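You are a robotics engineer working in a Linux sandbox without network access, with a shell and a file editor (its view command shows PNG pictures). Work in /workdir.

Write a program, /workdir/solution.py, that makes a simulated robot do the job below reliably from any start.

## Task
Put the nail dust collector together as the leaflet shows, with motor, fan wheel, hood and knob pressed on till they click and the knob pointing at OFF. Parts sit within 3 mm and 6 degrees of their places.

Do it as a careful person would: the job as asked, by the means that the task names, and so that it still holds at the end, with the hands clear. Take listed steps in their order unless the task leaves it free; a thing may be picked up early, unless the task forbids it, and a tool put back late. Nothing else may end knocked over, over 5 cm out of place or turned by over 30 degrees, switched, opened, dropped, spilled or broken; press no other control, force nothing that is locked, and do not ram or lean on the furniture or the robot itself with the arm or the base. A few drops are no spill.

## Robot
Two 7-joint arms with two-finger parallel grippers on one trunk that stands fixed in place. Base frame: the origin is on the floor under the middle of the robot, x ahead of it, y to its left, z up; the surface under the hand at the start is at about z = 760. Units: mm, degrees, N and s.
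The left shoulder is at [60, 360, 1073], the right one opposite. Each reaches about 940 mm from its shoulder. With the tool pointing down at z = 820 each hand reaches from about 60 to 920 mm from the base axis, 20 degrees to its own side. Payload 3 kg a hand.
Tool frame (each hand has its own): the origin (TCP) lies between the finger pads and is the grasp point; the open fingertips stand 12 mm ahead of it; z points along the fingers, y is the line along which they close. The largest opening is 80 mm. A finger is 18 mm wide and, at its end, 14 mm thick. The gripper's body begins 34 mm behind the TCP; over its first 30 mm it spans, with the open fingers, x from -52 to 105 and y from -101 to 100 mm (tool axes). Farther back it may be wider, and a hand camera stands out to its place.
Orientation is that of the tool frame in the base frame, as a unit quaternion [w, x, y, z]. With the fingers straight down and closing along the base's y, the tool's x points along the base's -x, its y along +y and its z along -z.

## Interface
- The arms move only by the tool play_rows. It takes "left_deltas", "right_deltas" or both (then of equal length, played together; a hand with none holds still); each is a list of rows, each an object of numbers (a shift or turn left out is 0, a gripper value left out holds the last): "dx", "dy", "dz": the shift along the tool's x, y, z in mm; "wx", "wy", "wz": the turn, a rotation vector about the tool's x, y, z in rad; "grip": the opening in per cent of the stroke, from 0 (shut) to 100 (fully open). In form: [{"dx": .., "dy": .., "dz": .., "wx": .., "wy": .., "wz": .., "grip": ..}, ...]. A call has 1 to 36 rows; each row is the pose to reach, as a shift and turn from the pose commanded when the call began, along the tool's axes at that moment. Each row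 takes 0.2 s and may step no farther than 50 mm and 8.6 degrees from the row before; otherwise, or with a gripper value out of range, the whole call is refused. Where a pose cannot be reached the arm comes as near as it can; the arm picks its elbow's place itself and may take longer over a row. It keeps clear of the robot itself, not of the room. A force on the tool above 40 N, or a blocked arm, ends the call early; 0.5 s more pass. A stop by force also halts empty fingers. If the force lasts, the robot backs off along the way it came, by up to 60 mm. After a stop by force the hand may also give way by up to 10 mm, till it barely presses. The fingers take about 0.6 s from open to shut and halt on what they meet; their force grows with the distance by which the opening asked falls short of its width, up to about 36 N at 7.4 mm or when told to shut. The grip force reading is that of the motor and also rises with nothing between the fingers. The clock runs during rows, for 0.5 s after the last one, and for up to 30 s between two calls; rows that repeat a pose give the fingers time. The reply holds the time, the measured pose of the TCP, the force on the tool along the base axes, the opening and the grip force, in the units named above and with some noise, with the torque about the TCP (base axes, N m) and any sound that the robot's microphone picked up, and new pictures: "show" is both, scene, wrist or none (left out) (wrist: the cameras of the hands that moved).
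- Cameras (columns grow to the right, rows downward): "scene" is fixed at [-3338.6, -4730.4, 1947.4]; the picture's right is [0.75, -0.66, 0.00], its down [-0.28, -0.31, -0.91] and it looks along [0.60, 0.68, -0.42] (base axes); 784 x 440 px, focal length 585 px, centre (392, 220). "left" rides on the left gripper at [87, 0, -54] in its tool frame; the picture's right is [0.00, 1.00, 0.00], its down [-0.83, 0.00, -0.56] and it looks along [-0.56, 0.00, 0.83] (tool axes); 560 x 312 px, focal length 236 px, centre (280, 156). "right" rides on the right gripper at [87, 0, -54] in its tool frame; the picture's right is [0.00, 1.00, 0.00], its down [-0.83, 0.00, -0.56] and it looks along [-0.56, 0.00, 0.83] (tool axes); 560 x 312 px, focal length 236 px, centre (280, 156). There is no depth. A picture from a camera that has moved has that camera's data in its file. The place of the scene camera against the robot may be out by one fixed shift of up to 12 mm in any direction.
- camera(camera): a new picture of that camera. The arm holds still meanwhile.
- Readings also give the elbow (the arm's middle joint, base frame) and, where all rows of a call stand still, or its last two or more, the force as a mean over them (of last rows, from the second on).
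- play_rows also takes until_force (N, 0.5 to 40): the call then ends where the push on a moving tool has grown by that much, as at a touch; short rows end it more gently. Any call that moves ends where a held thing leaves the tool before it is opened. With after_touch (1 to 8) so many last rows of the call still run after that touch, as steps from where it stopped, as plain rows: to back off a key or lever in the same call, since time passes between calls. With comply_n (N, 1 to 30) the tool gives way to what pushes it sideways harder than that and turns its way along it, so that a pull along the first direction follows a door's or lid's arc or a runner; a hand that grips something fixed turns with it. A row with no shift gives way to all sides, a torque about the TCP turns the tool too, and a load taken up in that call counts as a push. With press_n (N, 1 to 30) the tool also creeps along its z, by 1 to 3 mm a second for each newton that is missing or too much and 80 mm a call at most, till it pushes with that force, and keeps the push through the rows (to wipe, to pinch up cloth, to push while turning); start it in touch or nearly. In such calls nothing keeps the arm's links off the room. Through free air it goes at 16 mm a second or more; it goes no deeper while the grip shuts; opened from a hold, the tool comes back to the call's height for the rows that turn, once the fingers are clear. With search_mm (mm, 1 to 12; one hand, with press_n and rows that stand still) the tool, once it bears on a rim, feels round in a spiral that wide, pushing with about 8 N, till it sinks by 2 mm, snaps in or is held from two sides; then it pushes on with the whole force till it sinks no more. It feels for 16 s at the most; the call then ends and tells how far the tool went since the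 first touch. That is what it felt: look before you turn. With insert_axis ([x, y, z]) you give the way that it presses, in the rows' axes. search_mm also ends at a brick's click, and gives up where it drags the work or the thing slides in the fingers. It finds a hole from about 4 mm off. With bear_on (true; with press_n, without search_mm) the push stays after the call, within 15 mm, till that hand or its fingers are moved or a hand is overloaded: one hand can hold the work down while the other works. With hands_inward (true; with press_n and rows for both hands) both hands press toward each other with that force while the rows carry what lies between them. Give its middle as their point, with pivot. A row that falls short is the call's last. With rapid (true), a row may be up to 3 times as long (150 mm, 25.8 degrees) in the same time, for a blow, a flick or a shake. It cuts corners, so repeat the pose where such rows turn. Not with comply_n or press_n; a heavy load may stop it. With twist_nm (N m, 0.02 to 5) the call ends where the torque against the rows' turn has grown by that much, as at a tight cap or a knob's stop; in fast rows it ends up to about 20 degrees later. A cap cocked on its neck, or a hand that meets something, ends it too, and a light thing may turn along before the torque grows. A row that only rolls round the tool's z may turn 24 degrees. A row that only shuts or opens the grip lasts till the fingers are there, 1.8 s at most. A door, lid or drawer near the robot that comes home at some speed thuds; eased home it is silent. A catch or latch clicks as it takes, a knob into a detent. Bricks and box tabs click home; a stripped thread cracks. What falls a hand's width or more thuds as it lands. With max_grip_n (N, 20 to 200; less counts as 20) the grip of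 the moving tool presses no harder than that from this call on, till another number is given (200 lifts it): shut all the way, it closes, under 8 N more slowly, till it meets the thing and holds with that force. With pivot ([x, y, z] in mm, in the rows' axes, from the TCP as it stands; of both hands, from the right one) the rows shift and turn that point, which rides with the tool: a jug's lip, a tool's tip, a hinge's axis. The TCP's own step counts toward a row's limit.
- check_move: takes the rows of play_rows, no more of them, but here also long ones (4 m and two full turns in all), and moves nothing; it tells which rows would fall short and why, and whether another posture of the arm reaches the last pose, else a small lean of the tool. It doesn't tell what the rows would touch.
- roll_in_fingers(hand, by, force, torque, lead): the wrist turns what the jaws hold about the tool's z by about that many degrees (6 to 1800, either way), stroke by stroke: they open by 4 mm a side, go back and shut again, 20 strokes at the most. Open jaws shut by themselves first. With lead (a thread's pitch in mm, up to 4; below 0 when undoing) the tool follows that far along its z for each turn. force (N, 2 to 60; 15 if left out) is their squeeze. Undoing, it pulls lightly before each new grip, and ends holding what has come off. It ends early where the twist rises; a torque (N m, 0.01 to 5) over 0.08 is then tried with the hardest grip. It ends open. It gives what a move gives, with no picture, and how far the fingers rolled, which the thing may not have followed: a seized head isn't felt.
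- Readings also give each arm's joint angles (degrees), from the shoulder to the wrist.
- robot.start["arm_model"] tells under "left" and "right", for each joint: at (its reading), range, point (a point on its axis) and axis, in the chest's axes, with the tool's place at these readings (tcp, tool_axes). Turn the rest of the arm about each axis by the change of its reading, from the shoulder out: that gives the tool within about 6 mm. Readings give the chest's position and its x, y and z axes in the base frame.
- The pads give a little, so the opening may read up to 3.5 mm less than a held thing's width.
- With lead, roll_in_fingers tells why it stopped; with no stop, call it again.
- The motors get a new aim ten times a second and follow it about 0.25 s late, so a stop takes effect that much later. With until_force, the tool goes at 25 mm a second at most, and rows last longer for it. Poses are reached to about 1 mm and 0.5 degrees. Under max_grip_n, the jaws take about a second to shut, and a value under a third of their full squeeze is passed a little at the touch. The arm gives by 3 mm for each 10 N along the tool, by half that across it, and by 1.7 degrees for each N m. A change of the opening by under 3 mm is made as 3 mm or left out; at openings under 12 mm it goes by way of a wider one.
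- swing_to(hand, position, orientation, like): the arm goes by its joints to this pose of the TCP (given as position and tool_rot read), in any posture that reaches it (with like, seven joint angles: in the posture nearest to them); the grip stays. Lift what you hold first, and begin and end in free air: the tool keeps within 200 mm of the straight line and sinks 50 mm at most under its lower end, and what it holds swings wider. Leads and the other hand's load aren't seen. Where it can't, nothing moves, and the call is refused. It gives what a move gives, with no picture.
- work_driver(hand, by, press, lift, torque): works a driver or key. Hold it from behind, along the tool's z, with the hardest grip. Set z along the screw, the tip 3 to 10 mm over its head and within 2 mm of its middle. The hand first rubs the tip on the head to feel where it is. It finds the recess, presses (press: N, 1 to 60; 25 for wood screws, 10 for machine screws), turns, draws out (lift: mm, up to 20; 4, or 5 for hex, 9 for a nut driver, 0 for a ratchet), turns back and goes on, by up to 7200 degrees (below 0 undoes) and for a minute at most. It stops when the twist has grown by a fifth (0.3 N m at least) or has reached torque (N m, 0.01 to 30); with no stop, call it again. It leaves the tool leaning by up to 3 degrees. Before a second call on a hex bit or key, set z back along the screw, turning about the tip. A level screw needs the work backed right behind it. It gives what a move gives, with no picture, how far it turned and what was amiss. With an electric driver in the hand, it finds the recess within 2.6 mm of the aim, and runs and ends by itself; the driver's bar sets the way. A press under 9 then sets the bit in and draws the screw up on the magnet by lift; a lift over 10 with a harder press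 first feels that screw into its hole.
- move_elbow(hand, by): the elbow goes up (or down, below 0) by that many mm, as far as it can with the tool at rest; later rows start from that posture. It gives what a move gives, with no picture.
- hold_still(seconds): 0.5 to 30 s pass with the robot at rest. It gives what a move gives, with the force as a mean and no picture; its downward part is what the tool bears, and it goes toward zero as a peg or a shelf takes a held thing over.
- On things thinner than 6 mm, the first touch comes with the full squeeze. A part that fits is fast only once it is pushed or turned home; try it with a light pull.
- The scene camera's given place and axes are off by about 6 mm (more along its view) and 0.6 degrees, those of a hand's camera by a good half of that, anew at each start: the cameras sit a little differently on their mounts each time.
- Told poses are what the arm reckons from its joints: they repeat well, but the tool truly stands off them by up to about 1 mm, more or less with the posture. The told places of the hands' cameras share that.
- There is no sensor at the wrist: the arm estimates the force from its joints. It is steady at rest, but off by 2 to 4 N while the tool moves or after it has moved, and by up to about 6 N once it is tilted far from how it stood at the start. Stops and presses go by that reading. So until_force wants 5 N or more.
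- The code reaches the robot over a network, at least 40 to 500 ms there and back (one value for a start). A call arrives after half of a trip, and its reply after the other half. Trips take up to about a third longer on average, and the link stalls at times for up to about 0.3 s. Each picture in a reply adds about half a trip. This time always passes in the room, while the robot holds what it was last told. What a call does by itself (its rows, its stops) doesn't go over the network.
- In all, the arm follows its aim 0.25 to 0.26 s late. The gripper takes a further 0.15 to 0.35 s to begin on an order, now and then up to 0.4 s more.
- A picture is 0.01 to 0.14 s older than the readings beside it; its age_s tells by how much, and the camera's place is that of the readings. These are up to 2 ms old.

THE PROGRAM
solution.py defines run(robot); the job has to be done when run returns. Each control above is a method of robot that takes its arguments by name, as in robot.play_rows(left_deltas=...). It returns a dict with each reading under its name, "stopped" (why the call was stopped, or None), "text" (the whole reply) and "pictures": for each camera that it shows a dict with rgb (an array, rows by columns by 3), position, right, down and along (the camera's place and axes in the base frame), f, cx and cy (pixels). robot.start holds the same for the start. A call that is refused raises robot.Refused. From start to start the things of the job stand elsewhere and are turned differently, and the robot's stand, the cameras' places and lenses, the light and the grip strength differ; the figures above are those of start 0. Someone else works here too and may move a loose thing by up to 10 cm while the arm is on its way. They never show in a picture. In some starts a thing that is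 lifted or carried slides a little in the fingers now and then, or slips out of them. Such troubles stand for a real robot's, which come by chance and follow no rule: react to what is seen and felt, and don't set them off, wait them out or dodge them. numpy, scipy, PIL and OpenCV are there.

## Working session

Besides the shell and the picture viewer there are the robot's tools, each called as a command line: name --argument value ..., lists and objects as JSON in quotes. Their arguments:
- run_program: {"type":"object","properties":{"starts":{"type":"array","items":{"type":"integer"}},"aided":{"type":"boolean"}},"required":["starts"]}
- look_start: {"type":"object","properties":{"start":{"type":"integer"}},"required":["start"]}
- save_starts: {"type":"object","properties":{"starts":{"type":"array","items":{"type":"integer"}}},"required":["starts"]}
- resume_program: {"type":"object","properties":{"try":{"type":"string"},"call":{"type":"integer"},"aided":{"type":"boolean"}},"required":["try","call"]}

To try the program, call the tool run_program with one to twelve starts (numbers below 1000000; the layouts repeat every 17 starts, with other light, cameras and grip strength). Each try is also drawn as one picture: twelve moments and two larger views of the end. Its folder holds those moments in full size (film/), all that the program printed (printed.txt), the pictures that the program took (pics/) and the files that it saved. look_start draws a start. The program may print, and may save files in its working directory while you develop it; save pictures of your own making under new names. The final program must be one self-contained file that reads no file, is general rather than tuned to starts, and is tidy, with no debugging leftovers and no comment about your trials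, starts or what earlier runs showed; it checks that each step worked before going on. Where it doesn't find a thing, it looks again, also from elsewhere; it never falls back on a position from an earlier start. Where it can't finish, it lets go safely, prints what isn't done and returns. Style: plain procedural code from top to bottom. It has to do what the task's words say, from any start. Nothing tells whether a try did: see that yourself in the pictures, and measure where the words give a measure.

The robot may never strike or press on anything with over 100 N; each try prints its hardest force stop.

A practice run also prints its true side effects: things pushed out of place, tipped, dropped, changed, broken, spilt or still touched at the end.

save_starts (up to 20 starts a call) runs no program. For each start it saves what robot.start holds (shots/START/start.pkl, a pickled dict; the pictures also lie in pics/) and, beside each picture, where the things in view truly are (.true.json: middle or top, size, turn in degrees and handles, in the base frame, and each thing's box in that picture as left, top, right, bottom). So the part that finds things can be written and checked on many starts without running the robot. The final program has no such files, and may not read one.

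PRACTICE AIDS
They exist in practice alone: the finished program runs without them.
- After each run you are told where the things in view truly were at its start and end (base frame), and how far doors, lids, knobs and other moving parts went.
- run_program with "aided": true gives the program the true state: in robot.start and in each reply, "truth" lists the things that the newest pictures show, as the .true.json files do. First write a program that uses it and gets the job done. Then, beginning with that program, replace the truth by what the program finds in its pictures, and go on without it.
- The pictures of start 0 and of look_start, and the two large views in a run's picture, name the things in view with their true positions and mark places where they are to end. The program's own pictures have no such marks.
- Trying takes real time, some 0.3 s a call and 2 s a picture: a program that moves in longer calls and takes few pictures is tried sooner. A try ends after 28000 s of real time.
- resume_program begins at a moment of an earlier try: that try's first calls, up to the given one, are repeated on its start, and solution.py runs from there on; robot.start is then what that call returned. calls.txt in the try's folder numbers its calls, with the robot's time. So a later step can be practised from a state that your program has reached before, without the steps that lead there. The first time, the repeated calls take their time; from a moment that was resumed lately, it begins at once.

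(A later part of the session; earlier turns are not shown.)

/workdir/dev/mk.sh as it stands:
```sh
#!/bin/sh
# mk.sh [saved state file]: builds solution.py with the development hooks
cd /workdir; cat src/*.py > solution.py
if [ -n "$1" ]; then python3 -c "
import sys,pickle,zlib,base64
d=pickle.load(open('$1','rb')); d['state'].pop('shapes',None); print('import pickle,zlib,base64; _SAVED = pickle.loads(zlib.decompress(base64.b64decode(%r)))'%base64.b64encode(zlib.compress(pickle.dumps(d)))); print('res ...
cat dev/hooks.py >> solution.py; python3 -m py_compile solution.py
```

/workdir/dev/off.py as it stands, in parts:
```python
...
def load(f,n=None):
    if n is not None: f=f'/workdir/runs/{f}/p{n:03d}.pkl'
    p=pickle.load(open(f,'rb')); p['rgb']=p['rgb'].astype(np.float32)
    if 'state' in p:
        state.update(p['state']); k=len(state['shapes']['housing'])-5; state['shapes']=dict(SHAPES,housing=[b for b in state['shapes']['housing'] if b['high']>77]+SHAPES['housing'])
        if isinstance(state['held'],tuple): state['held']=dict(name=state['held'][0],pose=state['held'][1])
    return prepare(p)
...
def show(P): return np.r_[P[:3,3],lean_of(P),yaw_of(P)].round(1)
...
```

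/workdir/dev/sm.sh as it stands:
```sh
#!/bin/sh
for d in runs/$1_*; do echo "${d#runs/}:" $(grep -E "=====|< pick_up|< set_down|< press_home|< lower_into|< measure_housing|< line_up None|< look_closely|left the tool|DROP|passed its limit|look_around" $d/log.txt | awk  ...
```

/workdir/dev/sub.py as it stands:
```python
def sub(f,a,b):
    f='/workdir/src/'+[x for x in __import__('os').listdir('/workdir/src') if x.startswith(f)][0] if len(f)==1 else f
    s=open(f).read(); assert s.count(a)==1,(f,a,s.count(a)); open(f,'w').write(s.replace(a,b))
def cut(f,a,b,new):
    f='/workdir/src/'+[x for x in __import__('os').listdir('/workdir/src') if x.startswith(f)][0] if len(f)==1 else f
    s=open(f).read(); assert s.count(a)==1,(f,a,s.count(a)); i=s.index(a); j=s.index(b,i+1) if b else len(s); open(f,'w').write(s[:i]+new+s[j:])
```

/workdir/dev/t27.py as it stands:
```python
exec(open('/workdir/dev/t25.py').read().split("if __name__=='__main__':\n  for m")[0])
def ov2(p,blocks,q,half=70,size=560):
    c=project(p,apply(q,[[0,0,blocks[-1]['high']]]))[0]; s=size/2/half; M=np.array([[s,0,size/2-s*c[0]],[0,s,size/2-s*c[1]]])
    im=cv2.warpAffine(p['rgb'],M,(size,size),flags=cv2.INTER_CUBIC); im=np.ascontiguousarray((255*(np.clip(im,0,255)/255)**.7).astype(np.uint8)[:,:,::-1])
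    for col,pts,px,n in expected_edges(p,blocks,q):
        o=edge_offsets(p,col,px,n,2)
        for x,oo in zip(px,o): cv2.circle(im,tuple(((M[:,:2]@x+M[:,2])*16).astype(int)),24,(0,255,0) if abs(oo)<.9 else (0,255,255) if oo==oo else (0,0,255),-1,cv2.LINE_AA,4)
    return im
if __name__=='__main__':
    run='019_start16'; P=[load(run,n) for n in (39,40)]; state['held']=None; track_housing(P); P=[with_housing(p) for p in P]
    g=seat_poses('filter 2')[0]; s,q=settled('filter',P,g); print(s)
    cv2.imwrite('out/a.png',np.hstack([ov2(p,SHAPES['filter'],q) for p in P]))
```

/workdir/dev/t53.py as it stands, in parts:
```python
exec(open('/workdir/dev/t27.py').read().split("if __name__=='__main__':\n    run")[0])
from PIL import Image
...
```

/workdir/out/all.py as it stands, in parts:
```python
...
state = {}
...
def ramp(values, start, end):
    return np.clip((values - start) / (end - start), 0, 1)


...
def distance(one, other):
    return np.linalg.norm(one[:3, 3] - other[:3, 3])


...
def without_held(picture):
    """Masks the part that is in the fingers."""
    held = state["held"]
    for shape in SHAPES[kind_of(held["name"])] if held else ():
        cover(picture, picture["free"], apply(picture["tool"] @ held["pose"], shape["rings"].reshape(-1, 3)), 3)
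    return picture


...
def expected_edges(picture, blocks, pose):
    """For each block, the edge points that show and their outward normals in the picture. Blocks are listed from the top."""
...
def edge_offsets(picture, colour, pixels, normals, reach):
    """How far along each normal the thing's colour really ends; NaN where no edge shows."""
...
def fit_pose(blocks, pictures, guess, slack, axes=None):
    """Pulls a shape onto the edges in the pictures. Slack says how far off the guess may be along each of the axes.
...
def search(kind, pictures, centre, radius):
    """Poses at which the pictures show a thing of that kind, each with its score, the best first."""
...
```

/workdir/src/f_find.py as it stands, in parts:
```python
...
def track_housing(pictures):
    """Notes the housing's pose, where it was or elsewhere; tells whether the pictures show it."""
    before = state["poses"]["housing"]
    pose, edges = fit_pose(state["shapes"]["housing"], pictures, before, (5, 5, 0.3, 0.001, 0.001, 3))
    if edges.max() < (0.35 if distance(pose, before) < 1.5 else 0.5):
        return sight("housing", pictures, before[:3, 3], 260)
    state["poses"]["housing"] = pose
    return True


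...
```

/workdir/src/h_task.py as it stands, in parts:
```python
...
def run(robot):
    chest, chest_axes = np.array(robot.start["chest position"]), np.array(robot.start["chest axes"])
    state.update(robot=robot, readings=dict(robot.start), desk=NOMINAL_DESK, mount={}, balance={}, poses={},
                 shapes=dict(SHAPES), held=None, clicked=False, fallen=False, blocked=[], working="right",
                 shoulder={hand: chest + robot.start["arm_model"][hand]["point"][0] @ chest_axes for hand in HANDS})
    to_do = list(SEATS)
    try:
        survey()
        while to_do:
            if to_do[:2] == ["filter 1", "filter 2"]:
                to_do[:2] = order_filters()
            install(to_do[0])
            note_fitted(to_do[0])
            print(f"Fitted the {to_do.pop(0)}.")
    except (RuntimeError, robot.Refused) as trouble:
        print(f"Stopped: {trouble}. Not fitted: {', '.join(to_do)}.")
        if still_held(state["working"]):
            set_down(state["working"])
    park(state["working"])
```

```bash
cd /workdir && cp -r src src_v7; sh dev/sm.sh 040; python3 dev/t34.py 040_start1716 | cut -c1-200 | head -70; for d in runs/040_*; do sed -n '/> lower_into_seat .* knob/,$p' $d/log.txt | grep "held moved" | head -3 | tr '\n' ' '; echo; done
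```

```text
040_start1716: | motor: .75 p SLIP line_! .53 .54 SLIP pick_! .66 p set_d! .75 p SLIP line_! .53 p SLIP set_d! .56 .56 p set_d! .72 p l| wheel: .89 p l| guard: .85 p l .75| filter: .92 p l .80| filter: .85 p l .96| hood: .90 p l P| knob: .99 p l
040_start1721: | motor: .72 p l| wheel: .83 pick_! .77 .91 p l| guard: .87 p l .70| filter: .87 p l .77| filter: .88 p l .80| hood: .85 p l P| knob: .98 p l
040_start52003: | motor: .69 SLIP pick_! .66 p l| wheel: .90 pick_! .86 .89 p l| guard: .74 p l .72| filter: .94 p l .76| filter: .89 p l .93| hood: .80 p l P| knob: .99 p line_! SLIP set_d! measu! .98 p l
040_start52004: | motor: .72 p l| wheel: .88 pick_! .84 .90 p l| guard: .76 p l .71| filter: .84 p l .95| filter: .88 p l .88| hood: .83 p l P| knob: .92 p lower! l
040_start52005: | motor: .77 p l| wheel: .89 p l| guard: .79 p l .66| filter: .81 p l .64| filter: .77 p l .79| hood: .82 p l P| knob: .96 p l
040_start52006: | motor: .72 p l| wheel: .92 p l| guard: .72 p l .65| filter: .85 p set_d! .84 p l .76| filter: .80 p set_d! .88 p l .93| hood: .82 p l P| knob: .99 p l
040_start52007: | motor: .70 p l| wheel: .92 p l| guard: .84 p l .73| filter: .91 p l .89| filter: .82 p l .96| hood: .85 p l P| knob: .98 p l
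040_start52008: | motor: .74 p l| wheel: .91 p l| guard: .80 p l .75| filter: .92 p lower! l .78 p l .78| filter: .89 p l .87| hood: .89 p l P| knob: .96 p lower! l
040_start1716
  ===== motor after call 33
   #37 pic17 0.75 [ 36. 183.   5.] lean [0.0, 0.0]
      -> ERR None 0.8s
      tor {cost:0.54, risk:0.00, hand:left, grip:[0, 0, 35.7, 0, 0, -60.0], spot:None}
   DROP at [ 36. 183. 124.]
   #58 pic22 0.53 [ -3. 239.  27.] lean [-35.3, 17.5]
   #67 pic26 0.54 [ -3. 240.  28.] lean [-35.5, 17.2]
      -> ERR None 46.2s
      tor {cost:37.62, risk:1.12, hand:left, grip:[3.9, -4.6, 14.6, -51.5, -44.5, 130.8], spot:[735.8, 248.8, 787.8, -81, -39.2, 66.6]}
   DROP at [-12. 229.  46.]
      pick failed
   #86 pic31 0.66 [ 11. 258.  18.] lean [-78.6, 42.2]
      -> ERR None 18.4s
      tor {cost:16.83, risk:1.98, hand:left, grip:[3, -4.5, 20.6, 46.8, 30.7, 123.3], spot:[737, 247, 778.8, 28.5, 9.4, 165.0]}
   #113 pic38 0.75 [ 37. 198.   5.] lean [-0.0, 0.0]
      -> ERR None 22.1s
      tor {cost:0.54, risk:0.00, hand:left, grip:[0, 0, 35.7, 0, 0, -60.0], spot:None}
   DROP at [ 36. 192. 126.]
   #135 pic43 0.53 [ 45. 196.  24.] lean [21.7, -86.3]
      -> ERR None 23.6s
      tor {cost:18.74, risk:1.15, hand:left, grip:[-6, 1.6, 9, -19, -69.4, 164.7], spot:[737.1, 242.9, 778.8, -28.9, 7.9, 90.0]}
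   DROP at [ 55. 196. 114.]
   #156 pic49 0.56 [117. 207.  23.] lean [-43.4, 78.6]
   #165 pic53 0.56 [117. 207.  23.] lean [-43.5, 77.8]
      -> ERR None 47.1s
      tor {cost:17.31, risk:0.69, hand:left, grip:[0, 6, 9.4, -68, -0.3, 90.3], spot:[738.3, 242.9, 778.8, -28.9, -7.9, -165.0]}
   #191 pic60 0.72 [ 37. 190.   5.] lean [-0.0, 0.0]
      -> ERR None 23.0s
      tor {cost:0.54, risk:0.00, hand:left, grip:[0, 0, 35.7, 0, 0, -60.0], spot:None}
  ===== wheel after call 214
   #219 pic64 0.89 [137. 154.   6.] lean [0.0, 0.0]
      -> ERR None 0.4s
      eel {cost:2.28, risk:2.10, hand:left, grip:[-1.1, -0.6, 28.7, 3, -5.2, 30.0], spot:None}
  ===== guard after call 240
   #245 pic68 0.85 [185. 286.  12.] lean [-0.0, 0.0]
      -> ERR None 0.9s
      ard {cost:1.39, risk:0.93, hand:left, grip:[0, 16.3, 16.9, -6, 0, -90.0], spot:None}
   #267 pic72 0.75 [-0. -0. 54.] lean [-0.0, 0.0]
      -> ERR None 0.6s
  ===== filter 2 after call 267
   #272 pic74 0.92 [ -16. -377.    6.] lean [0.0, 0.0]
      -> ERR None 0.7s
      lter 2 {cost:13.23, risk:7.18, hand:right, grip:[-2.1, -16.2, 25.1, 5.9, -10, 89.5], spot:None}
   #292 pic78 0.80 [36.  0. 55.] lean [-0.0, 0.0]
      -> ERR None 0.7s
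  ===== filter 1 after call 292
   #296 pic80 0.85 [-160. -326.    5.] lean [0.0, -0.0]
      -> ERR None 0.7s
      lter 1 {cost:0.52, risk:0.00, hand:right, grip:[0, 0, 19.5, 0, 0, -90.0], spot:None}
   #317 pic84 0.96 [-34.   1.  55.] lean [0.0, -0.0]
      -> ERR None 0.7s
  ===== hood after call 317
   #321 pic86 0.90 [ -33. -215.    6.] lean [0.0, -0.0]
      -> ERR None 1.2s
      od {cost:1.35, risk:0.36, hand:right, grip:[-1.3, -40, 33.4, 0, -6, 180.0], spot:None}
  ===== knob after call 349
   #355 pic90 0.99 [ 94. 283.   4.] lean [-0.0, -0.0]
      -> ERR None 0.8s
      ob {cost:8.32, risk:3.59, hand:left, grip:[-3.5, 1.3, 16.7, -6.2, -16.9, 160.0], spot:None}
    held moved [0.1, 0.1, 0.4, 0.0, 0.0, 0.0] 
    held moved [0.2, -0.0, -0.2, 0.0, -0.0, 0.1] 
    held moved [-0.0, -0.0, -0.1, -0.0, -0.0, 0.1] 
    held moved [0.1, 0.2, -0.0, 0.0, 0.0, -0.1]       held moved [-0.1, 0.1, 0.2, 0.0, 0.0, 0.0]     held moved [0.1, -0.2, 0.3, 0.0, 0.0, -0.1] 
    held moved [0.1, -0.1, -0.3, 0.0, -0.0, -0.0] 
    held moved [0.1, 0.1, 0.0, 0.0, -0.0, -0.2] 
    held moved [0.2, -0.1, -0.0, 0.0, -0.0, -0.1] 
    held moved [0.1, -0.0, -0.4, 0.0, -0.0, -0.0]       held moved [0.1, -0.0, -0.3, -0.2, -0.0, -0.7]     held moved [0.1, 0.0, 0.1, -0.1, 0.0, -0.3] 
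```

```bash
cd /workdir && grep -B6 -A1 "left the tool" runs/040_start1716/log.txt | cut -c1-170; echo; grep -B12 -A3 "left the tool" runs/040_start52003/log.txt | cut -c1-170
```

```text
    #42 t=134.8 play_ l n=3 p (738.90, 233.10, 830.90) F (-0.40, 0.10, 0.40) w 20.10
    #43 t=137.2 play_ l n=8 until_force=7 p (739.10, 232.90, 804.30) F (0.60, -0.50, 1.20) w 20.10
    #44 t=138.9 play_ l n=3 p (739.00, 232.70, 804.10) F (-0.40, -0.10, 1.20) w 5.10
    #45 t=140.6 play_ l n=4 p (738.80, 232.80, 831.50) F (0.70, 0.30, -1.80) w 5.10
  < pick_up True 0.1s
  > line_up left motor
    #46 t=141.9 play_ l n=3 p (738.80, 233.50, 888.40) F (-0.20, -0.20, 0.20) w 0.00 STOP stopped in row 3 (left hand): the held thing left the tool; the commanded pose i
    #47 t=143.8 play_ l n=3 p (738.80, 233.20, 888.70) F (-0.50, -0.40, 0.40) w 20.10
--
    #69 t=255.2 play_ l n=12 p (681.80, 265.40, 903.20) F (-0.20, 1.20, 1.60) w 45.00
    #70 t=260.1 play_ l n=20 until_force=12 p (681.50, 266.30, 810.60) F (-0.50, 1.00, 0.30) w 45.00
    #71 pic27 left [681.5, 266.3, 810.6, 25.7, -12.3, -115.8] q [5.0, 36.0, 9.0, 109.0, -55.0, 42.0, -60.0]
    fit (pic27) moved [-0.4, 0.3, -0.0, 0.0, -0.0, 0.0] [0.37]
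    #72 t=263.2 play_ l n=8 until_force=7 p (681.50, 265.60, 784.50) F (-0.50, 2.20, 0.60) w 45.00
    #73 t=265.1 play_ l n=3 p (681.50, 265.70, 784.60) F (-1.00, 2.10, 0.60) w 34.80
    #74 t=266.9 play_ l n=4 p (681.40, 266.00, 810.10) F (0.80, 1.80, -2.30) w 0.00 STOP stopped in row 4 (left hand): the held thing left the tool; the commanded pose is
    #75 t=268.9 play_ l n=3 p (681.40, 266.00, 810.00) F (0.90, 1.90, -2.30) w 45.30
--
    #119 t=423.7 play_ l n=8 until_force=7 p (736.40, 247.70, 804.10) F (-0.80, 0.90, 2.10) w 19.80
    #120 t=425.4 play_ l n=3 p (736.50, 247.80, 804.10) F (-0.30, 1.70, 0.80) w 5.10
    #121 t=427.1 play_ l n=4 p (736.10, 248.20, 830.20) F (1.30, 1.50, -0.30) w 5.10
  < pick_up True 0.1s
  > line_up left motor
    #122 t=428.5 play_ l n=3 p (736.40, 248.90, 889.80) F (-0.50, -0.50, 0.50) w 5.40
    #123 t=429.5 play_ l n=10 p (737.40, 241.70, 889.60) F (-0.90, 0.50, 0.40) w 0.00 STOP stopped in row 1 (left hand): the held thing left the tool; the commanded pose 
    #124 t=431.2 play_ l n=3 p (737.20, 241.20, 889.60) F (-0.50, 0.00, 0.40) w 20.10
--
  < pick_up True 0.1s
  > set_down left [737.1, 242.9, 778.8, -28.9, 7.9, 90.0]
    > look_at_held left
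      #143 pic45 left [754.5, 250.2, 819.7, -4.6, 18.6, -165.8] q [-5.0, 60.0, 20.0, 64.0, -10.0, 77.0, -154.0]
      held moved [-0.2, -0.1, -0.1, -0.0, -0.0, -0.0]
    < look_at_held pic45 ERR None 0.3s
    #144 t=505.5 play_ l n=3 p (754.50, 250.50, 878.20) F (-0.60, 0.20, -0.30) w 0.00 STOP stopped in row 3 (left hand): the held thing left the tool; the commanded pose 
    #145 t=507.4 play_ l n=3 p (754.60, 250.30, 878.30) F (-0.90, -0.30, 0.00) w 45.30

> move_part motor
  > plan_move motor
  < plan_move {cost:0.54, risk:0.00, hand:left, grip:[0.0, 0.0, 35.7, -0.0, 0.0, -60.0], spot:None} 0.4s
  > pick_up motor {cost:0.54, risk:0.00, hand:left, grip:[0.0, 0.0, 35.7, -0.0, 0.0, -60.0], spot:None}
    #38 t=111.0 play_ l n=3 p (636.40, 168.50, 899.00) F (2.20, 0.90, 0.70) w 50.20
    #39 t=113.0 play_ l n=7 p (637.50, 168.10, 899.10) F (0.90, 0.40, -0.30) w 50.20
    #40 t=116.8 play_ l n=16 until_force=12 p (637.50, 167.90, 826.60) F (0.90, 1.40, 0.20) w 50.20
    #41 pic18 left [637.5, 167.9, 826.6, -0.1, -0.1, -60.3] q [9.0, 31.0, 9.0, 114.0, -8.0, 35.0, -37.0]
    fit (pic18) moved [0.3, -0.3, -0.0, 0.0, 0.0, 0.0] [0.75]
    #42 t=118.6 play_ l n=3 p (637.50, 167.90, 826.60) F (1.10, 1.60, -0.20) w 20.10
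    #43 t=120.8 play_ l n=8 until_force=7 p (637.90, 168.10, 800.20) F (-0.20, 0.90, 2.40) w 20.10
    #44 t=122.5 play_ l n=3 p (637.90, 168.10, 800.20) F (-0.10, 0.90, 2.30) w 5.00
    #45 t=124.0 play_ l n=4 p (637.20, 168.60, 827.00) F (0.40, 0.60, -0.70) w 0.00 STOP stopped in row 4 (left hand): the held thing left the tool; the commanded pose is
    #46 t=125.8 play_ l n=3 p (637.20, 168.60, 827.00) F (0.40, 0.60, -0.60) w 20.10
  < pick_up False 0.1s
< move_part None 0.4s
--
    #256 pic62 left [757.0, 40.9, 886.3, -5.2, -10.9, -26.9] q [38.0, 47.0, -18.0, 82.0, 18.0, 42.0, -12.0]
    > track_housing (pic62)
      fit (pic62) moved [-0.7, -1.9, -0.0, -0.0, 0.0, 1.6] [0.49]
      > sight housing (pic62) [678.68, -35.34, 760.09] 260
      < sight False [678.7, -35.3, 760.1, 0.0, -0.0, 13.2] ERR None 0.5s
    < track_housing False 0.5s
  < line_up None [678.7, -35.3, 760.1, 0.0, -0.0, 13.2] ERR None 1.2s
  > set_down left None
    > look_at_held left
      #257 pic63 left [757.0, 40.9, 886.3, -5.2, -10.9, -26.9] q [38.0, 47.0, -18.0, 82.0, 18.0, 42.0, -12.0]
      held moved [0.1, -0.0, 0.0, -0.0, -0.0, 0.1]
    < look_at_held pic63 ERR None 0.2s
    #258 t=539.0 play_ l n=13 p (647.70, 227.60, 890.60) F (1.00, 1.30, 1.40) w 0.00 HEARD thud : thud|stopped in row 8 (left hand): the STOP stopped in row 8 (left hand)
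    #259 t=540.7 play_ l n=3 p (647.90, 227.90, 890.70) F (0.90, 0.60, 1.20) w 39.90
  < set_down None 0.2s
  > measure_housing left
```

```bash
cd /workdir && python3 - <<'EOF'
import glob,re,collections
C=collections.Counter(); D=collections.Counter(); per=[]
for f in sorted(glob.glob('runs/0*_start*/log.txt')):
    r=int(f[5:8])
    if not (15<=r<=21 or r in (35,36,40)): continue
    k=0; n=0
    for l in open(f):
        m=re.search(r'> pick_up (\w+)',l)
        if m: part=m[1]; C[part]+=1; n+=1
        if 'left the tool' in l: D[part]+=1; k+=1
    per.append((k,n))
print(C,D,collections.Counter(k for k,n in per))
EOF
```

```text
Counter({'guard': 172, 'filter': 116, 'motor': 87, 'wheel': 79, 'hood': 56, 'knob': 54}) Counter({'motor': 12, 'hood': 7, 'wheel': 5, 'guard': 3, 'knob': 3, 'filter': 2}) Counter({0: 56, 1: 13, 2: 6, 3: 1, 4: 1})
```

```bash
cd /workdir && sed -n '/===== knob/,$p' runs/040_start52003/log.txt | grep -E "fit|pic6|line_up" | cut -c1-150; cat > dev/t55.py <<'EOF'
exec(open('/workdir/dev/t27.py').read().split("if __name__=='__main__':\n    run")[0])
ims=[]
for a in sys.argv[1:]:
    run,n=a.split(':'); p=without_held(load(run,int(n))); q=state['poses']['housing']
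    q2,e=fit_pose(state['shapes']['housing'],[p],q,(5,5,.3,.001,.001,3)); print(show(q),show(q2),e)
    im=cv2.resize(p['rgb'],None,fx=1.3,fy=1.3).astype(np.uint8)[:,:,::-1].copy()
    for col,pts,px,nn in expected_edges(p,state['shapes']['housing'],q2):
        o=edge_offsets(p,col,px,nn,2)
        for x,oo in zip(px,o): cv2.circle(im,tuple(((x+.5)*1.3*16-8).astype(int)),20,(0,255,0) if abs(oo)<.9 else (0,255,255) if oo==oo else (0,0,255),-1,cv2.LINE_AA,4)
    ims.append(im)
cv2.imwrite('out/a.png',np.hstack(ims))
EOF
python3 dev/t55.py 040_start52003:61 040_start52003:62
```

```text
    #247 pic60 left [639.8, 244.0, 806.7, -8.7, -8.7, -43.8] q [19.0, 30.0, -6.0, 123.0, 30.0, 18.0, -58.0]
    fit (pic60) moved [0.0, 0.1, -0.0, -0.0, -0.0, -0.3] [0.98]
  > line_up left knob
      #254 pic61 left [773.5, -27.1, 866.7, -5.2, -10.9, -26.9] q [38.0, 58.0, -16.0, 63.0, 16.0, 48.0, -5.0]
    < look_at_held pic61 ERR None 0.2s
    > track_housing (pic61)
      fit (pic61) moved [-2.5, -1.0, -0.2, -0.0, 0.0, 0.5] [0.49]
      > sight housing (pic61) [678.68, -35.34, 760.09] 260
    #256 pic62 left [757.0, 40.9, 886.3, -5.2, -10.9, -26.9] q [38.0, 47.0, -18.0, 82.0, 18.0, 42.0, -12.0]
    > track_housing (pic62)
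      fit (pic62) moved [-0.7, -1.9, -0.0, -0.0, 0.0, 1.6] [0.49]
      > sight housing (pic62) [678.68, -35.34, 760.09] 260
  < line_up None [678.7, -35.3, 760.1, 0.0, -0.0, 13.2] ERR None 1.2s
      #257 pic63 left [757.0, 40.9, 886.3, -5.2, -10.9, -26.9] q [38.0, 47.0, -18.0, 82.0, 18.0, 42.0, -12.0]
    < look_at_held pic63 ERR None 0.2s
    #263 pic64 left [677.9, -35.3, 989.6, 0.2, -0.0, -97.5] q [34.0, 38.0, -1.0, 75.0, 1.0, 67.0, -65.0]
    #265 pic65 left [678.6, -35.3, 989.2, 0.0, -0.1, 2.1] q [45.0, 40.0, -18.0, 75.0, 12.0, 68.0, 29.0]
    > track_housing (pic64, pic65)
      fit (pic64, pic65) moved [-1.8, 0.2, -0.3, 0.0, 0.0, 0.2] [0.65, 0.85]
    #267 pic66 left [648.8, 225.3, 948.6, -0.2, -0.0, 22.3] q [39.0, 20.0, -28.0, 114.0, 12.0, 49.0, 27.0]
    #269 pic67 left [649.8, 225.3, 948.9, 0.1, 0.3, -77.8] q [26.0, 18.0, -14.0, 114.0, 6.0, 49.0, -69.0]
    > settled knob (pic66, pic67) [649.7, 225.7, 874.5, -0.1, 0.2, -2.1]
    > settled knob (pic66, pic67) [676.5, 193.1, 765.3, -0.3, 0.1, 2.8]
    #271 pic68 left [650.1, 225.7, 948.8, -0.1, -0.0, -172.8] q [15.0, 18.0, -2.0, 114.0, 1.0, 48.0, -161.0]
    #275 pic69 left [649.4, 225.5, 949.8, -0.0, 0.2, 97.0] q [40.0, 20.0, -28.0, 114.0, 12.0, 50.0, 102.0]
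    > settled knob (pic66, pic67, pic68, pic69) [676.4, 193.2, 765.3, -0.0, -0.0, 3.8]
    > settled knob (pic66, pic67, pic68, pic69) [652.1, 223.3, 871.4, 0.0, 0.0, -21.5]
    > settled knob (pic66, pic67, pic68, pic69) [676.1, 193.1, 765.5, -0.3, 0.5, 2.9]
    > settled knob (pic66, pic67, pic68, pic69) [676.1, 193.1, 765.5, -0.3, 0.5, 2.9]
    > settled knob (pic66, pic67, pic68, pic69) [676.1, 193.1, 765.5, -0.3, 0.5, 2.9]
    > settled knob (pic66, pic67, pic68, pic69) [676.1, 193.1, 765.5, -0.3, 0.5, 2.9]
    fit (pic70) moved [-0.1, 0.2, -0.0, 0.0, -0.0, -0.2] [0.95]
  > line_up left knob
      fit (pic71) moved [-0.0, -0.6, -0.2, 0.0, 0.0, 0.3] [0.57]
  < line_up [773.9, -28.6, 825.6, 0.0, 0.0, 13.7] [676.9, -35.8, 759.6, 0.0, 0.0, 13.7] ERR None 0.2s
[678.7 -35.3 760.1   0.   -0.   13.2] [676.2 -36.3 759.9   0.    0.   13.7] [0.49]
[678.7 -35.3 760.1   0.   -0.   13.2] [677.9 -37.3 760.    0.    0.   14.8] [0.49]
```

View /workdir/out/a.png

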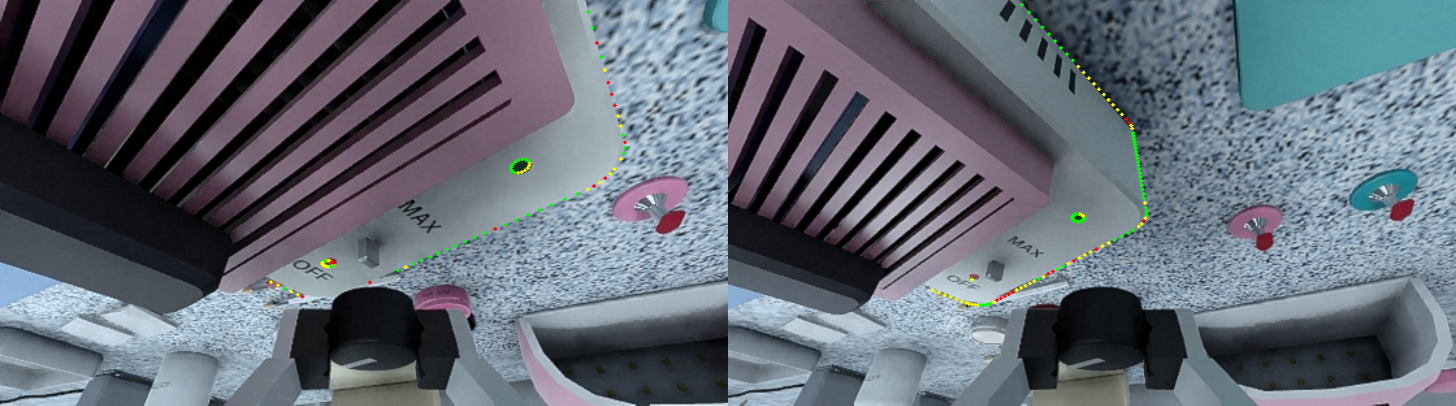

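```bash
cd /workdir && python3 - <<'EOF'
exec(open('dev/sub.py').read())
sub('f', "    if edges.max() < (0.35 if distance(pose, before) < 1.5 else 0.5):", "    if edges.max() < 0.35 + 0.15 * ramp(distance(pose, before), 1.5, 5):")
EOF
ls shots | wc -l; ls shots/3 shots/3/pics; python3 - <<'EOF'
import json,glob
for s in sorted(map(int,[x.split('/')[-1] for x in glob.glob('/workdir/shots/*')]),key=lambda s:(s%17,s)):
    o={}
    for f in glob.glob(f'/workdir/shots/{s}/pics/*.true.json'):
        j=json.load(open(f)); 
        for t in (j if isinstance(j,list) else j.get('things',[])): o[t['name']]=t
    h=o.get('dust collector housing')
    print(s%17,s,h and (h['centre'][:2],h['yaw']),end=' | ')
EOF
```

```text
57
shots/3:
pics
start.pkl

shots/3/pics:
000_left.json
000_left.png
000_left.true.json
000_right.json
000_right.png
000_right.true.json
000_scene.json
000_scene.png
000_scene.true.json
0 0 ([699.0, -30.0], 13.0) | 0 34 ([699.0, -30.0], 13.0) | 1 1 ([603.0, 246.0], -64.0) | 1 35 ([603.0, 246.0], -64.0) | 2 2 ([622.0, -164.0], 161.0) | 2 36 ([556.0, 324.0], -154.0) | 3 3 ([665.0, 269.0], -169.0) | 3 37 ([665.0, 269.0], -169.0) | 3 54 ([665.0, 269.0], -169.0) | 3 71 ([665.0, 269.0], -169.0) | 4 4 ([690.0, 256.0], -76.0) | 4 38 ([668.0, -307.0], -121.0) | 4 55 ([669.0, -307.0], -121.0) | 4 72 ([669.0, -307.0], -121.0) | 4 89 ([668.0, -307.0], -121.0) | 4 106 ([669.0, -307.0], -121.0) | 5 5 ([756.0, -81.0], -102.0) | 5 39 ([756.0, -81.0], -102.0) | 6 6 ([668.0, 15.0], -93.0) | 6 23 ([668.0, 15.0], -93.0) | 6 40 ([668.0, 15.0], -93.0) | 7 7 ([664.0, 124.0], 170.0) | 7 24 ([664.0, 124.0], 170.0) | 7 41 ([664.0, 124.0], 170.0) | 8 8 ([668.0, 162.0], -86.0) | 8 25 ([668.0, 162.0], -86.0) | 8 42 ([668.0, 161.0], -86.0) | 9 9 ([657.0, 25.0], -96.0) | 9 26 ([657.0, 25.0],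 -96.0) | 9 43 ([657.0, 25.0], -96.0) | 10 10 ([431.0, 449.0], -42.0) | 10 44 ([431.0, 448.0], -42.0) | 10 61 ([431.0, 448.0], -42.0) | 10 78 ([431.0, 448.0], -42.0) | 10 95 ([431.0, 449.0], -42.0) | 10 112 ([431.0, 448.0], -42.0) | 11 11 ([618.0, 27.0], -92.0) | 11 28 ([618.0, 27.0], -92.0) | 11 45 ([618.0, 27.0], -92.0) | 12 12 ([749.0, -113.0], -6.0) | 12 46 ([749.0, -113.0], -6.0) | 12 63 ([749.0, -113.0], -6.0) | 12 80 ([749.0, -113.0], -6.0) | 13 13 ([782.0, -14.0], -94.0) | 13 30 ([782.0, -14.0], -94.0) | 13 47 ([782.0, -14.0], -94.0) | 14 14 ([665.0, 336.0], -72.0) | 14 31 ([665.0, 336.0], -72.0) | 14 48 ([665.0, 336.0], -72.0) | 14 65 ([665.0, 336.0], -72.0) | 14 82 ([665.0, 336.0], -72.0) | 15 15 ([655.0, 227.0], -88.0) | 15 32 ([655.0, 227.0], -88.0) | 15 49 ([654.0, 227.0], -88.0) | 16 16 ([771.0, 52.0], 14.0) | 16 33 ([771.0, 52.0], 14.0) | 16 50 ([771.0, 52.0], 14.0) | 
```

save_starts --starts '[170000,170001,170002,170003,170004,170005,170006,170007,170008,170009,170010,170011,170012,170013,170014,170015,170016]'

```text
shots/170000: start.pkl, pics/000_scene.true.json, pics/000_right.true.json, pics/000_left.true.json
shots/170001: start.pkl, pics/000_scene.true.json, pics/000_right.true.json, pics/000_left.true.json
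shots/170002: start.pkl, pics/000_scene.true.json, pics/000_right.true.json, pics/000_left.true.json
shots/170003: start.pkl, pics/000_scene.true.json, pics/000_right.true.json, pics/000_left.true.json
shots/170004: start.pkl, pics/000_scene.true.json, pics/000_right.true.json, pics/000_left.true.json
shots/170005: start.pkl, pics/000_scene.true.json, pics/000_right.true.json, pics/000_left.true.json
shots/170006: start.pkl, pics/000_scene.true.json, pics/000_right.true.json, pics/000_left.true.json
shots/170007: start.pkl, pics/000_scene.true.json, pics/000_right.true.json, pics/000_left.true.json
shots/170008: start.pkl, pics/000_scene.true.json, pics/000_right.true.json, pics/000_left.true.json
shots/170009: start.pkl, pics/000_scene.true.json, pics/000_right.true.json, pics/000_left.true.json
shots/170010: start.pkl, pics/000_scene.true.json, pics/000_right.true.json, pics/000_left.true.json
shots/170011: start.pkl, pics/000_scene.true.json, pics/000_right.true.json, pics/000_left.true.json
shots/170012: start.pkl, pics/000_scene.true.json, pics/000_right.true.json, pics/000_left.true.json
shots/170013: start.pkl, pics/000_scene.true.json, pics/000_right.true.json, pics/000_left.true.json
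shots/170014: start.pkl, pics/000_scene.true.json, pics/000_right.true.json, pics/000_left.true.json
shots/170015: start.pkl, pics/000_scene.true.json, pics/000_right.true.json, pics/000_left.true.json
shots/170016: start.pkl, pics/000_scene.true.json, pics/000_right.true.json, pics/000_left.true.json
```

```bash
cd /workdir && python3 - <<'EOF'
import json,glob
for s in range(170000,170017):
    o={}
    for f in glob.glob(f'/workdir/shots/{s}/pics/*.true.json'):
        j=json.load(open(f)); 
        for t in (j if isinstance(j,list) else j.get('things',[])): o[t['name']]=t
    h=o.get('dust collector housing')
    print(s%17,s,h and (h['centre'][:2],h['yaw']),end=' | ')
EOF
sh dev/mk.sh
```

```text
0 170000 ([699.0, -30.0], 13.0) | 1 170001 ([603.0, 246.0], -64.0) | 2 170002 ([622.0, -164.0], 161.0) | 3 170003 ([665.0, 269.0], -169.0) | 4 170004 ([690.0, 256.0], -76.0) | 5 170005 ([756.0, -81.0], -102.0) | 6 170006 ([668.0, 15.0], -93.0) | 7 170007 ([664.0, 124.0], 170.0) | 8 170008 ([668.0, 161.0], -86.0) | 9 170009 ([657.0, 25.0], -96.0) | 10 170010 ([431.0, 449.0], -42.0) | 11 170011 ([618.0, 27.0], -92.0) | 12 170012 ([749.0, -113.0], -6.0) | 13 170013 ([782.0, -14.0], -94.0) | 14 170014 ([665.0, 336.0], -72.0) | 15 170015 ([654.0, 227.0], -88.0) | 16 170016 ([771.0, 52.0], 14.0) | 
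```

```bash
cd /workdir && python3 - <<'EOF'
exec(open('dev/sub.py').read())
sub('h', "    except (RuntimeError, robot.Refused) as trouble:", "    except (RuntimeError, ValueError, cv2.error, robot.Refused) as trouble:")
EOF
cp -r src src_v8; cat src/*.py > out/before.py; awk 'length>120 {print FILENAME":"FNR": "$0}' src/*.py | sed 's#src/\(.\)_[a-z]*.py#\1#'
```

```text
a:47: CALIBRATION_VIEWS = ((250, 0, 0, 60), (190, 0, 22, 150), (200, 0, -15, 40), (190, 70, 0, 40), (190, -70, 0, 40), (170, -150, 0, 0))
b:142:         usual = np.array(USUAL_POSTURE) + SIDE[hand] * np.array([-azimuth(hand, position), 0, 0, 0, 0, 0, wrist_roll(hand, tool)])
b:144:             state["readings"].update(robot.swing_to(hand=hand, position=position.tolist(), orientation=orientation.tolist(),
c:158:     return steps[index] + (steps[1] - steps[0]) * np.clip((after - before) / (4 * top - 2 * before - 2 * after + 1e-9), -1, 1)
d:11:         centres += [here] * round_count + [here + (there - here) * (k + 0.5) / straight_count for k in range(straight_count)]
d:19:     """An upright block of a part. Of a "hole" or a "top" only the upper rim counts; a "screen" only hides what is behind it."""
d:53:     """For each block, the edge points that show and their outward normals in the picture. Blocks are listed from the top."""
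d:60:             pixels, ahead, outside = (project(picture, apply(pose, points + 0.2 * way)) for way in (0, tangents, outward))
d:142:             "pink": lambda: ramp(red - green, 0.04, 0.15) * ramp(red - green, 0.55, 0.4) * ramp(blue - green, -0.2, -0.08),
d:147:             "board": lambda: ramp(blue - red, 0.1, 0.2) * np.maximum(ramp(light, 4.4, 4.7), colour_map(picture, "teal")),
d:148:             "black": lambda: ramp(light, 4.9, 4.5) * ramp(np.abs(blue - green), 0.35, 0.2) * ramp(red - green, 0.3, 0.1),
d:160:             "nearly plain": lambda: ramp(cv2.erode(cv2.medianBlur(np.hypot(*np.gradient(light)), 5), np.ones((11, 11))), 0.06, 0.04),
d:208:         return 0.85 * ramp(np.mean([1, *sample(colour_map(picture, "plain"), pixels)[in_sight(picture, ring, pixels)]]), 0.3, 0.7)
d:216:         return ramp((coloured[0] + 80) / (shown[0] + 80), 0.15, 0.4) * (end_match(kind, picture, pose) if kind in ROUND else 1)
d:228:     """Points on a block and their normals, scaled by area. A "hole" has only walls, a "top" only ends, a "frame" open ends."""
d:266:         member, seen = from_above(picture, colour_map(picture, area["colour"]), level_grid(centre, radius, z + area["z"], cell))
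d:286:     lines = np.array([apply(knob @ turn(z=yaw), [(x, -y, 16) for x in (-1, 0, 1) for y in range(3, 11)]) for yaw in yaws])
d:287:     light = sum(sample(colour_map(picture, "lighter"), project(picture, lines)).mean(1) * ramp(eye_height(picture, knob), 30, 90)
d:320:     sizes = np.array([SHAPES[kind][-1]["half"].max() * picture["f"] / distance(picture["camera"], pose) for picture in pictures])
d:341:         if score > 0.15 and not any(distance(pose, other) < 12 and angle_between(pose, other) < 15 for other in distinct):
e:23:     "knob": [block("lighter", (1.8, 5.8), 0.2, 16, 16.4, at=(0, -6.2), kind="top"), disc("darker", 13.9, 0, 16, bevel=1)],
e:24:     "leaflet": [*(block("any", (210, 8), 1, z, z + 30, at=(-210, 0.525 * z - 88), kind="screen") for z in range(0, 270, 30)),
e:33:     "motor": [patch("steel", (0.35, 0.7), 22, (16, 16), 16, band=10), patch("plain", (0.0, 0.45), 22, (14, 14), 14, band=6),
e:40:     "hood": [patch("pink", (0.4, 0.85), 19, (66, 38), at=(0, 18)), patch("pink", (0.7, 0.15), 35, (48, 10), at=(0, -40)),
e:44:     "leaflet": [patch("cream", (0.4, 0.85), 1, (22, 90), at=(-24, 0)), patch("ground", (0.3, 0.8), 1, (12, 95), at=(14, 0)),
e:52:     "filter": [block("deep blue", (26, 50), 2, 0, 22, kind="frame"), block("shaded paper", (22, 46), 1, 1, 21, kind="top")],
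e:53:     "hood": [block("pink", (68, 58), 3.5, 0, 19, kind="hole"), block("pink", (68, 41), 1, 19, 19, at=(0, 17), kind="top")],
e:58: SYMMETRY = {"housing": 360, "motor": 0, "wheel": 0, "guard": 180, "filter": 180, "hood": 360, "knob": 360, "leaflet": 360}
e:63:     "housing": (10, 10, 0.5, 0.001, 0.001, 10), "leaflet": (10, 10, 0.1, 0.001, 0.001, 10), "guard": (12, 12, 3, 6, 6, 10)}
e:98:     "guard": [(3, [shift(x, y, 1.5) @ across for x in (-53, -25, 25, 53) for y in (-43, 0, 43) for across in ACROSS], 8)],
e:99:     "filter": [(22, [shift(x, y, 11) @ across for x, y in ((-22, 0), (22, 0), (0, -46), (0, 46)) for across in ACROSS], 8)],
f:52:     """Yields pictures and their place: from above where a thing last was, from above the other things, then all round."""
f:72:         pictures = [view(hand, place, height, roll, lean, ahead - back) for height, roll, lean, back in CALIBRATION_VIEWS]
f:96:     pictures += calibrate("right", place_of("hood")) + calibrate("left", 0.3 * place_of("hood") + 0.7 * place_of("wheel"))
f:125:     """From 0 to 1, how well a thing could lie at each pose: neither inside another one nor where something else stands."""
f:127:     core = apply_each(poses, np.array([*itertools.product((-0.5, 0, 0.5), (-0.5, 0, 0.5), (0.7,))]) * [*base["half"], base["high"]])
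f:136:     gaps = np.minimum(clearance(rims, name), rims[:, 2] - state["desk"] - np.where(in_well(rims), SEATS[name][2] + 10, floor))
f:164:     around = [sample(colour_map(picture, PAINT[name][0]["colour"]), project(picture, places + ring @ picture["camera"][:3, :3].T))
f:179:             places.append(onto_plane(picture, chance.choice(pixels, 9000), state["desk"] + chance.uniform(10, 100, (9000, 1))))
f:185:         return (coloured - strictness * shown) * plausible(name, poses) * (stands_out(name, pictures, poses) if kind in ROLLERS else 1)
f:198:     """Scored poses of a part that may lie anyhow: the rough ones are fitted, then turned over, laid at rest and jostled."""
f:209:     rests = [turn(z=way) @ turn(y=tilt) @ spin for way in ALL_ROUND for tilt in ROLLERS.get(kind, (85,)) for spin in spins]
f:285:         leads = [(score, pose) for score, pose in leads if score > 0.2 + 0.35 * sum(distance(pose, other) < 25 for other in tried)]
g:40:     """Adds to the cost of reaching how near fingers, hand and wrist come to other things, and to poses that were blocked."""
g:53:     costs[np.isfinite(costs)] += np.where(np.minimum(finger_gap + 1.5, body_gap) < -allowance, np.inf, tight) + 3 * blocked
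g:60:     for spin, lean, offset, up, tip in itertools.product(*(style[key] for key in ("spins", "leans", "offsets", "raises", "tips"))):
g:75:     """Poses at which a part could be laid down with room around it; one that can roll stays on a board if there is room."""
g:79:     for ground, margin in (("bare board", 14), ("bare board", 5), ("ground", 25)) if kind in ROLLERS else (("ground", 8),):
g:81:             footprint = footprint_distance(apply(turn(z=-yaw), level_grid((0, 0), 100, 0.0, 2.0)), base["half"], base["radius"]) < margin
g:102:     if min((taking[hand] + seating[hand]).min() for hand in HANDS) > np.min([*taking.values()]) + np.min([*onward.values()]):
g:105:             return np.min([reach_costs(hand, spots[:, None] @ grips[few[hand]]) + costs[hand][few[hand]] for hand in HANDS], (0, 2))
g:130:     return np.array([shift(z=-lowest_point(name, pose)) @ pose for pose in poses]), [LAYING_COSTS[tilt] for tilt in tilts]
g:137:     spot_costs = 4 * ramp(clearance(places + 15 * UP, name), 70, 20) + np.linalg.norm(places - pose[:3, 3], axis=1) / 200
h:40:         seen, edges = fit_pose(SHAPES[kind_of(name)], [picture], pose, (3, 3, 0.01, 0.001, 0.001, 3), shift(*pose[:3, 3]))
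h:66:         slack = (0.4, 1.5 if loose else 0.3, 2, 2 if loose else 0.05, 4 if swing else 0.15, 1 if SYMMETRY[kind] else 0.01)
h:160:     """Lowers the held part till it bears, on later attempts feeling for the seat; tells whether it went all the way in."""
```

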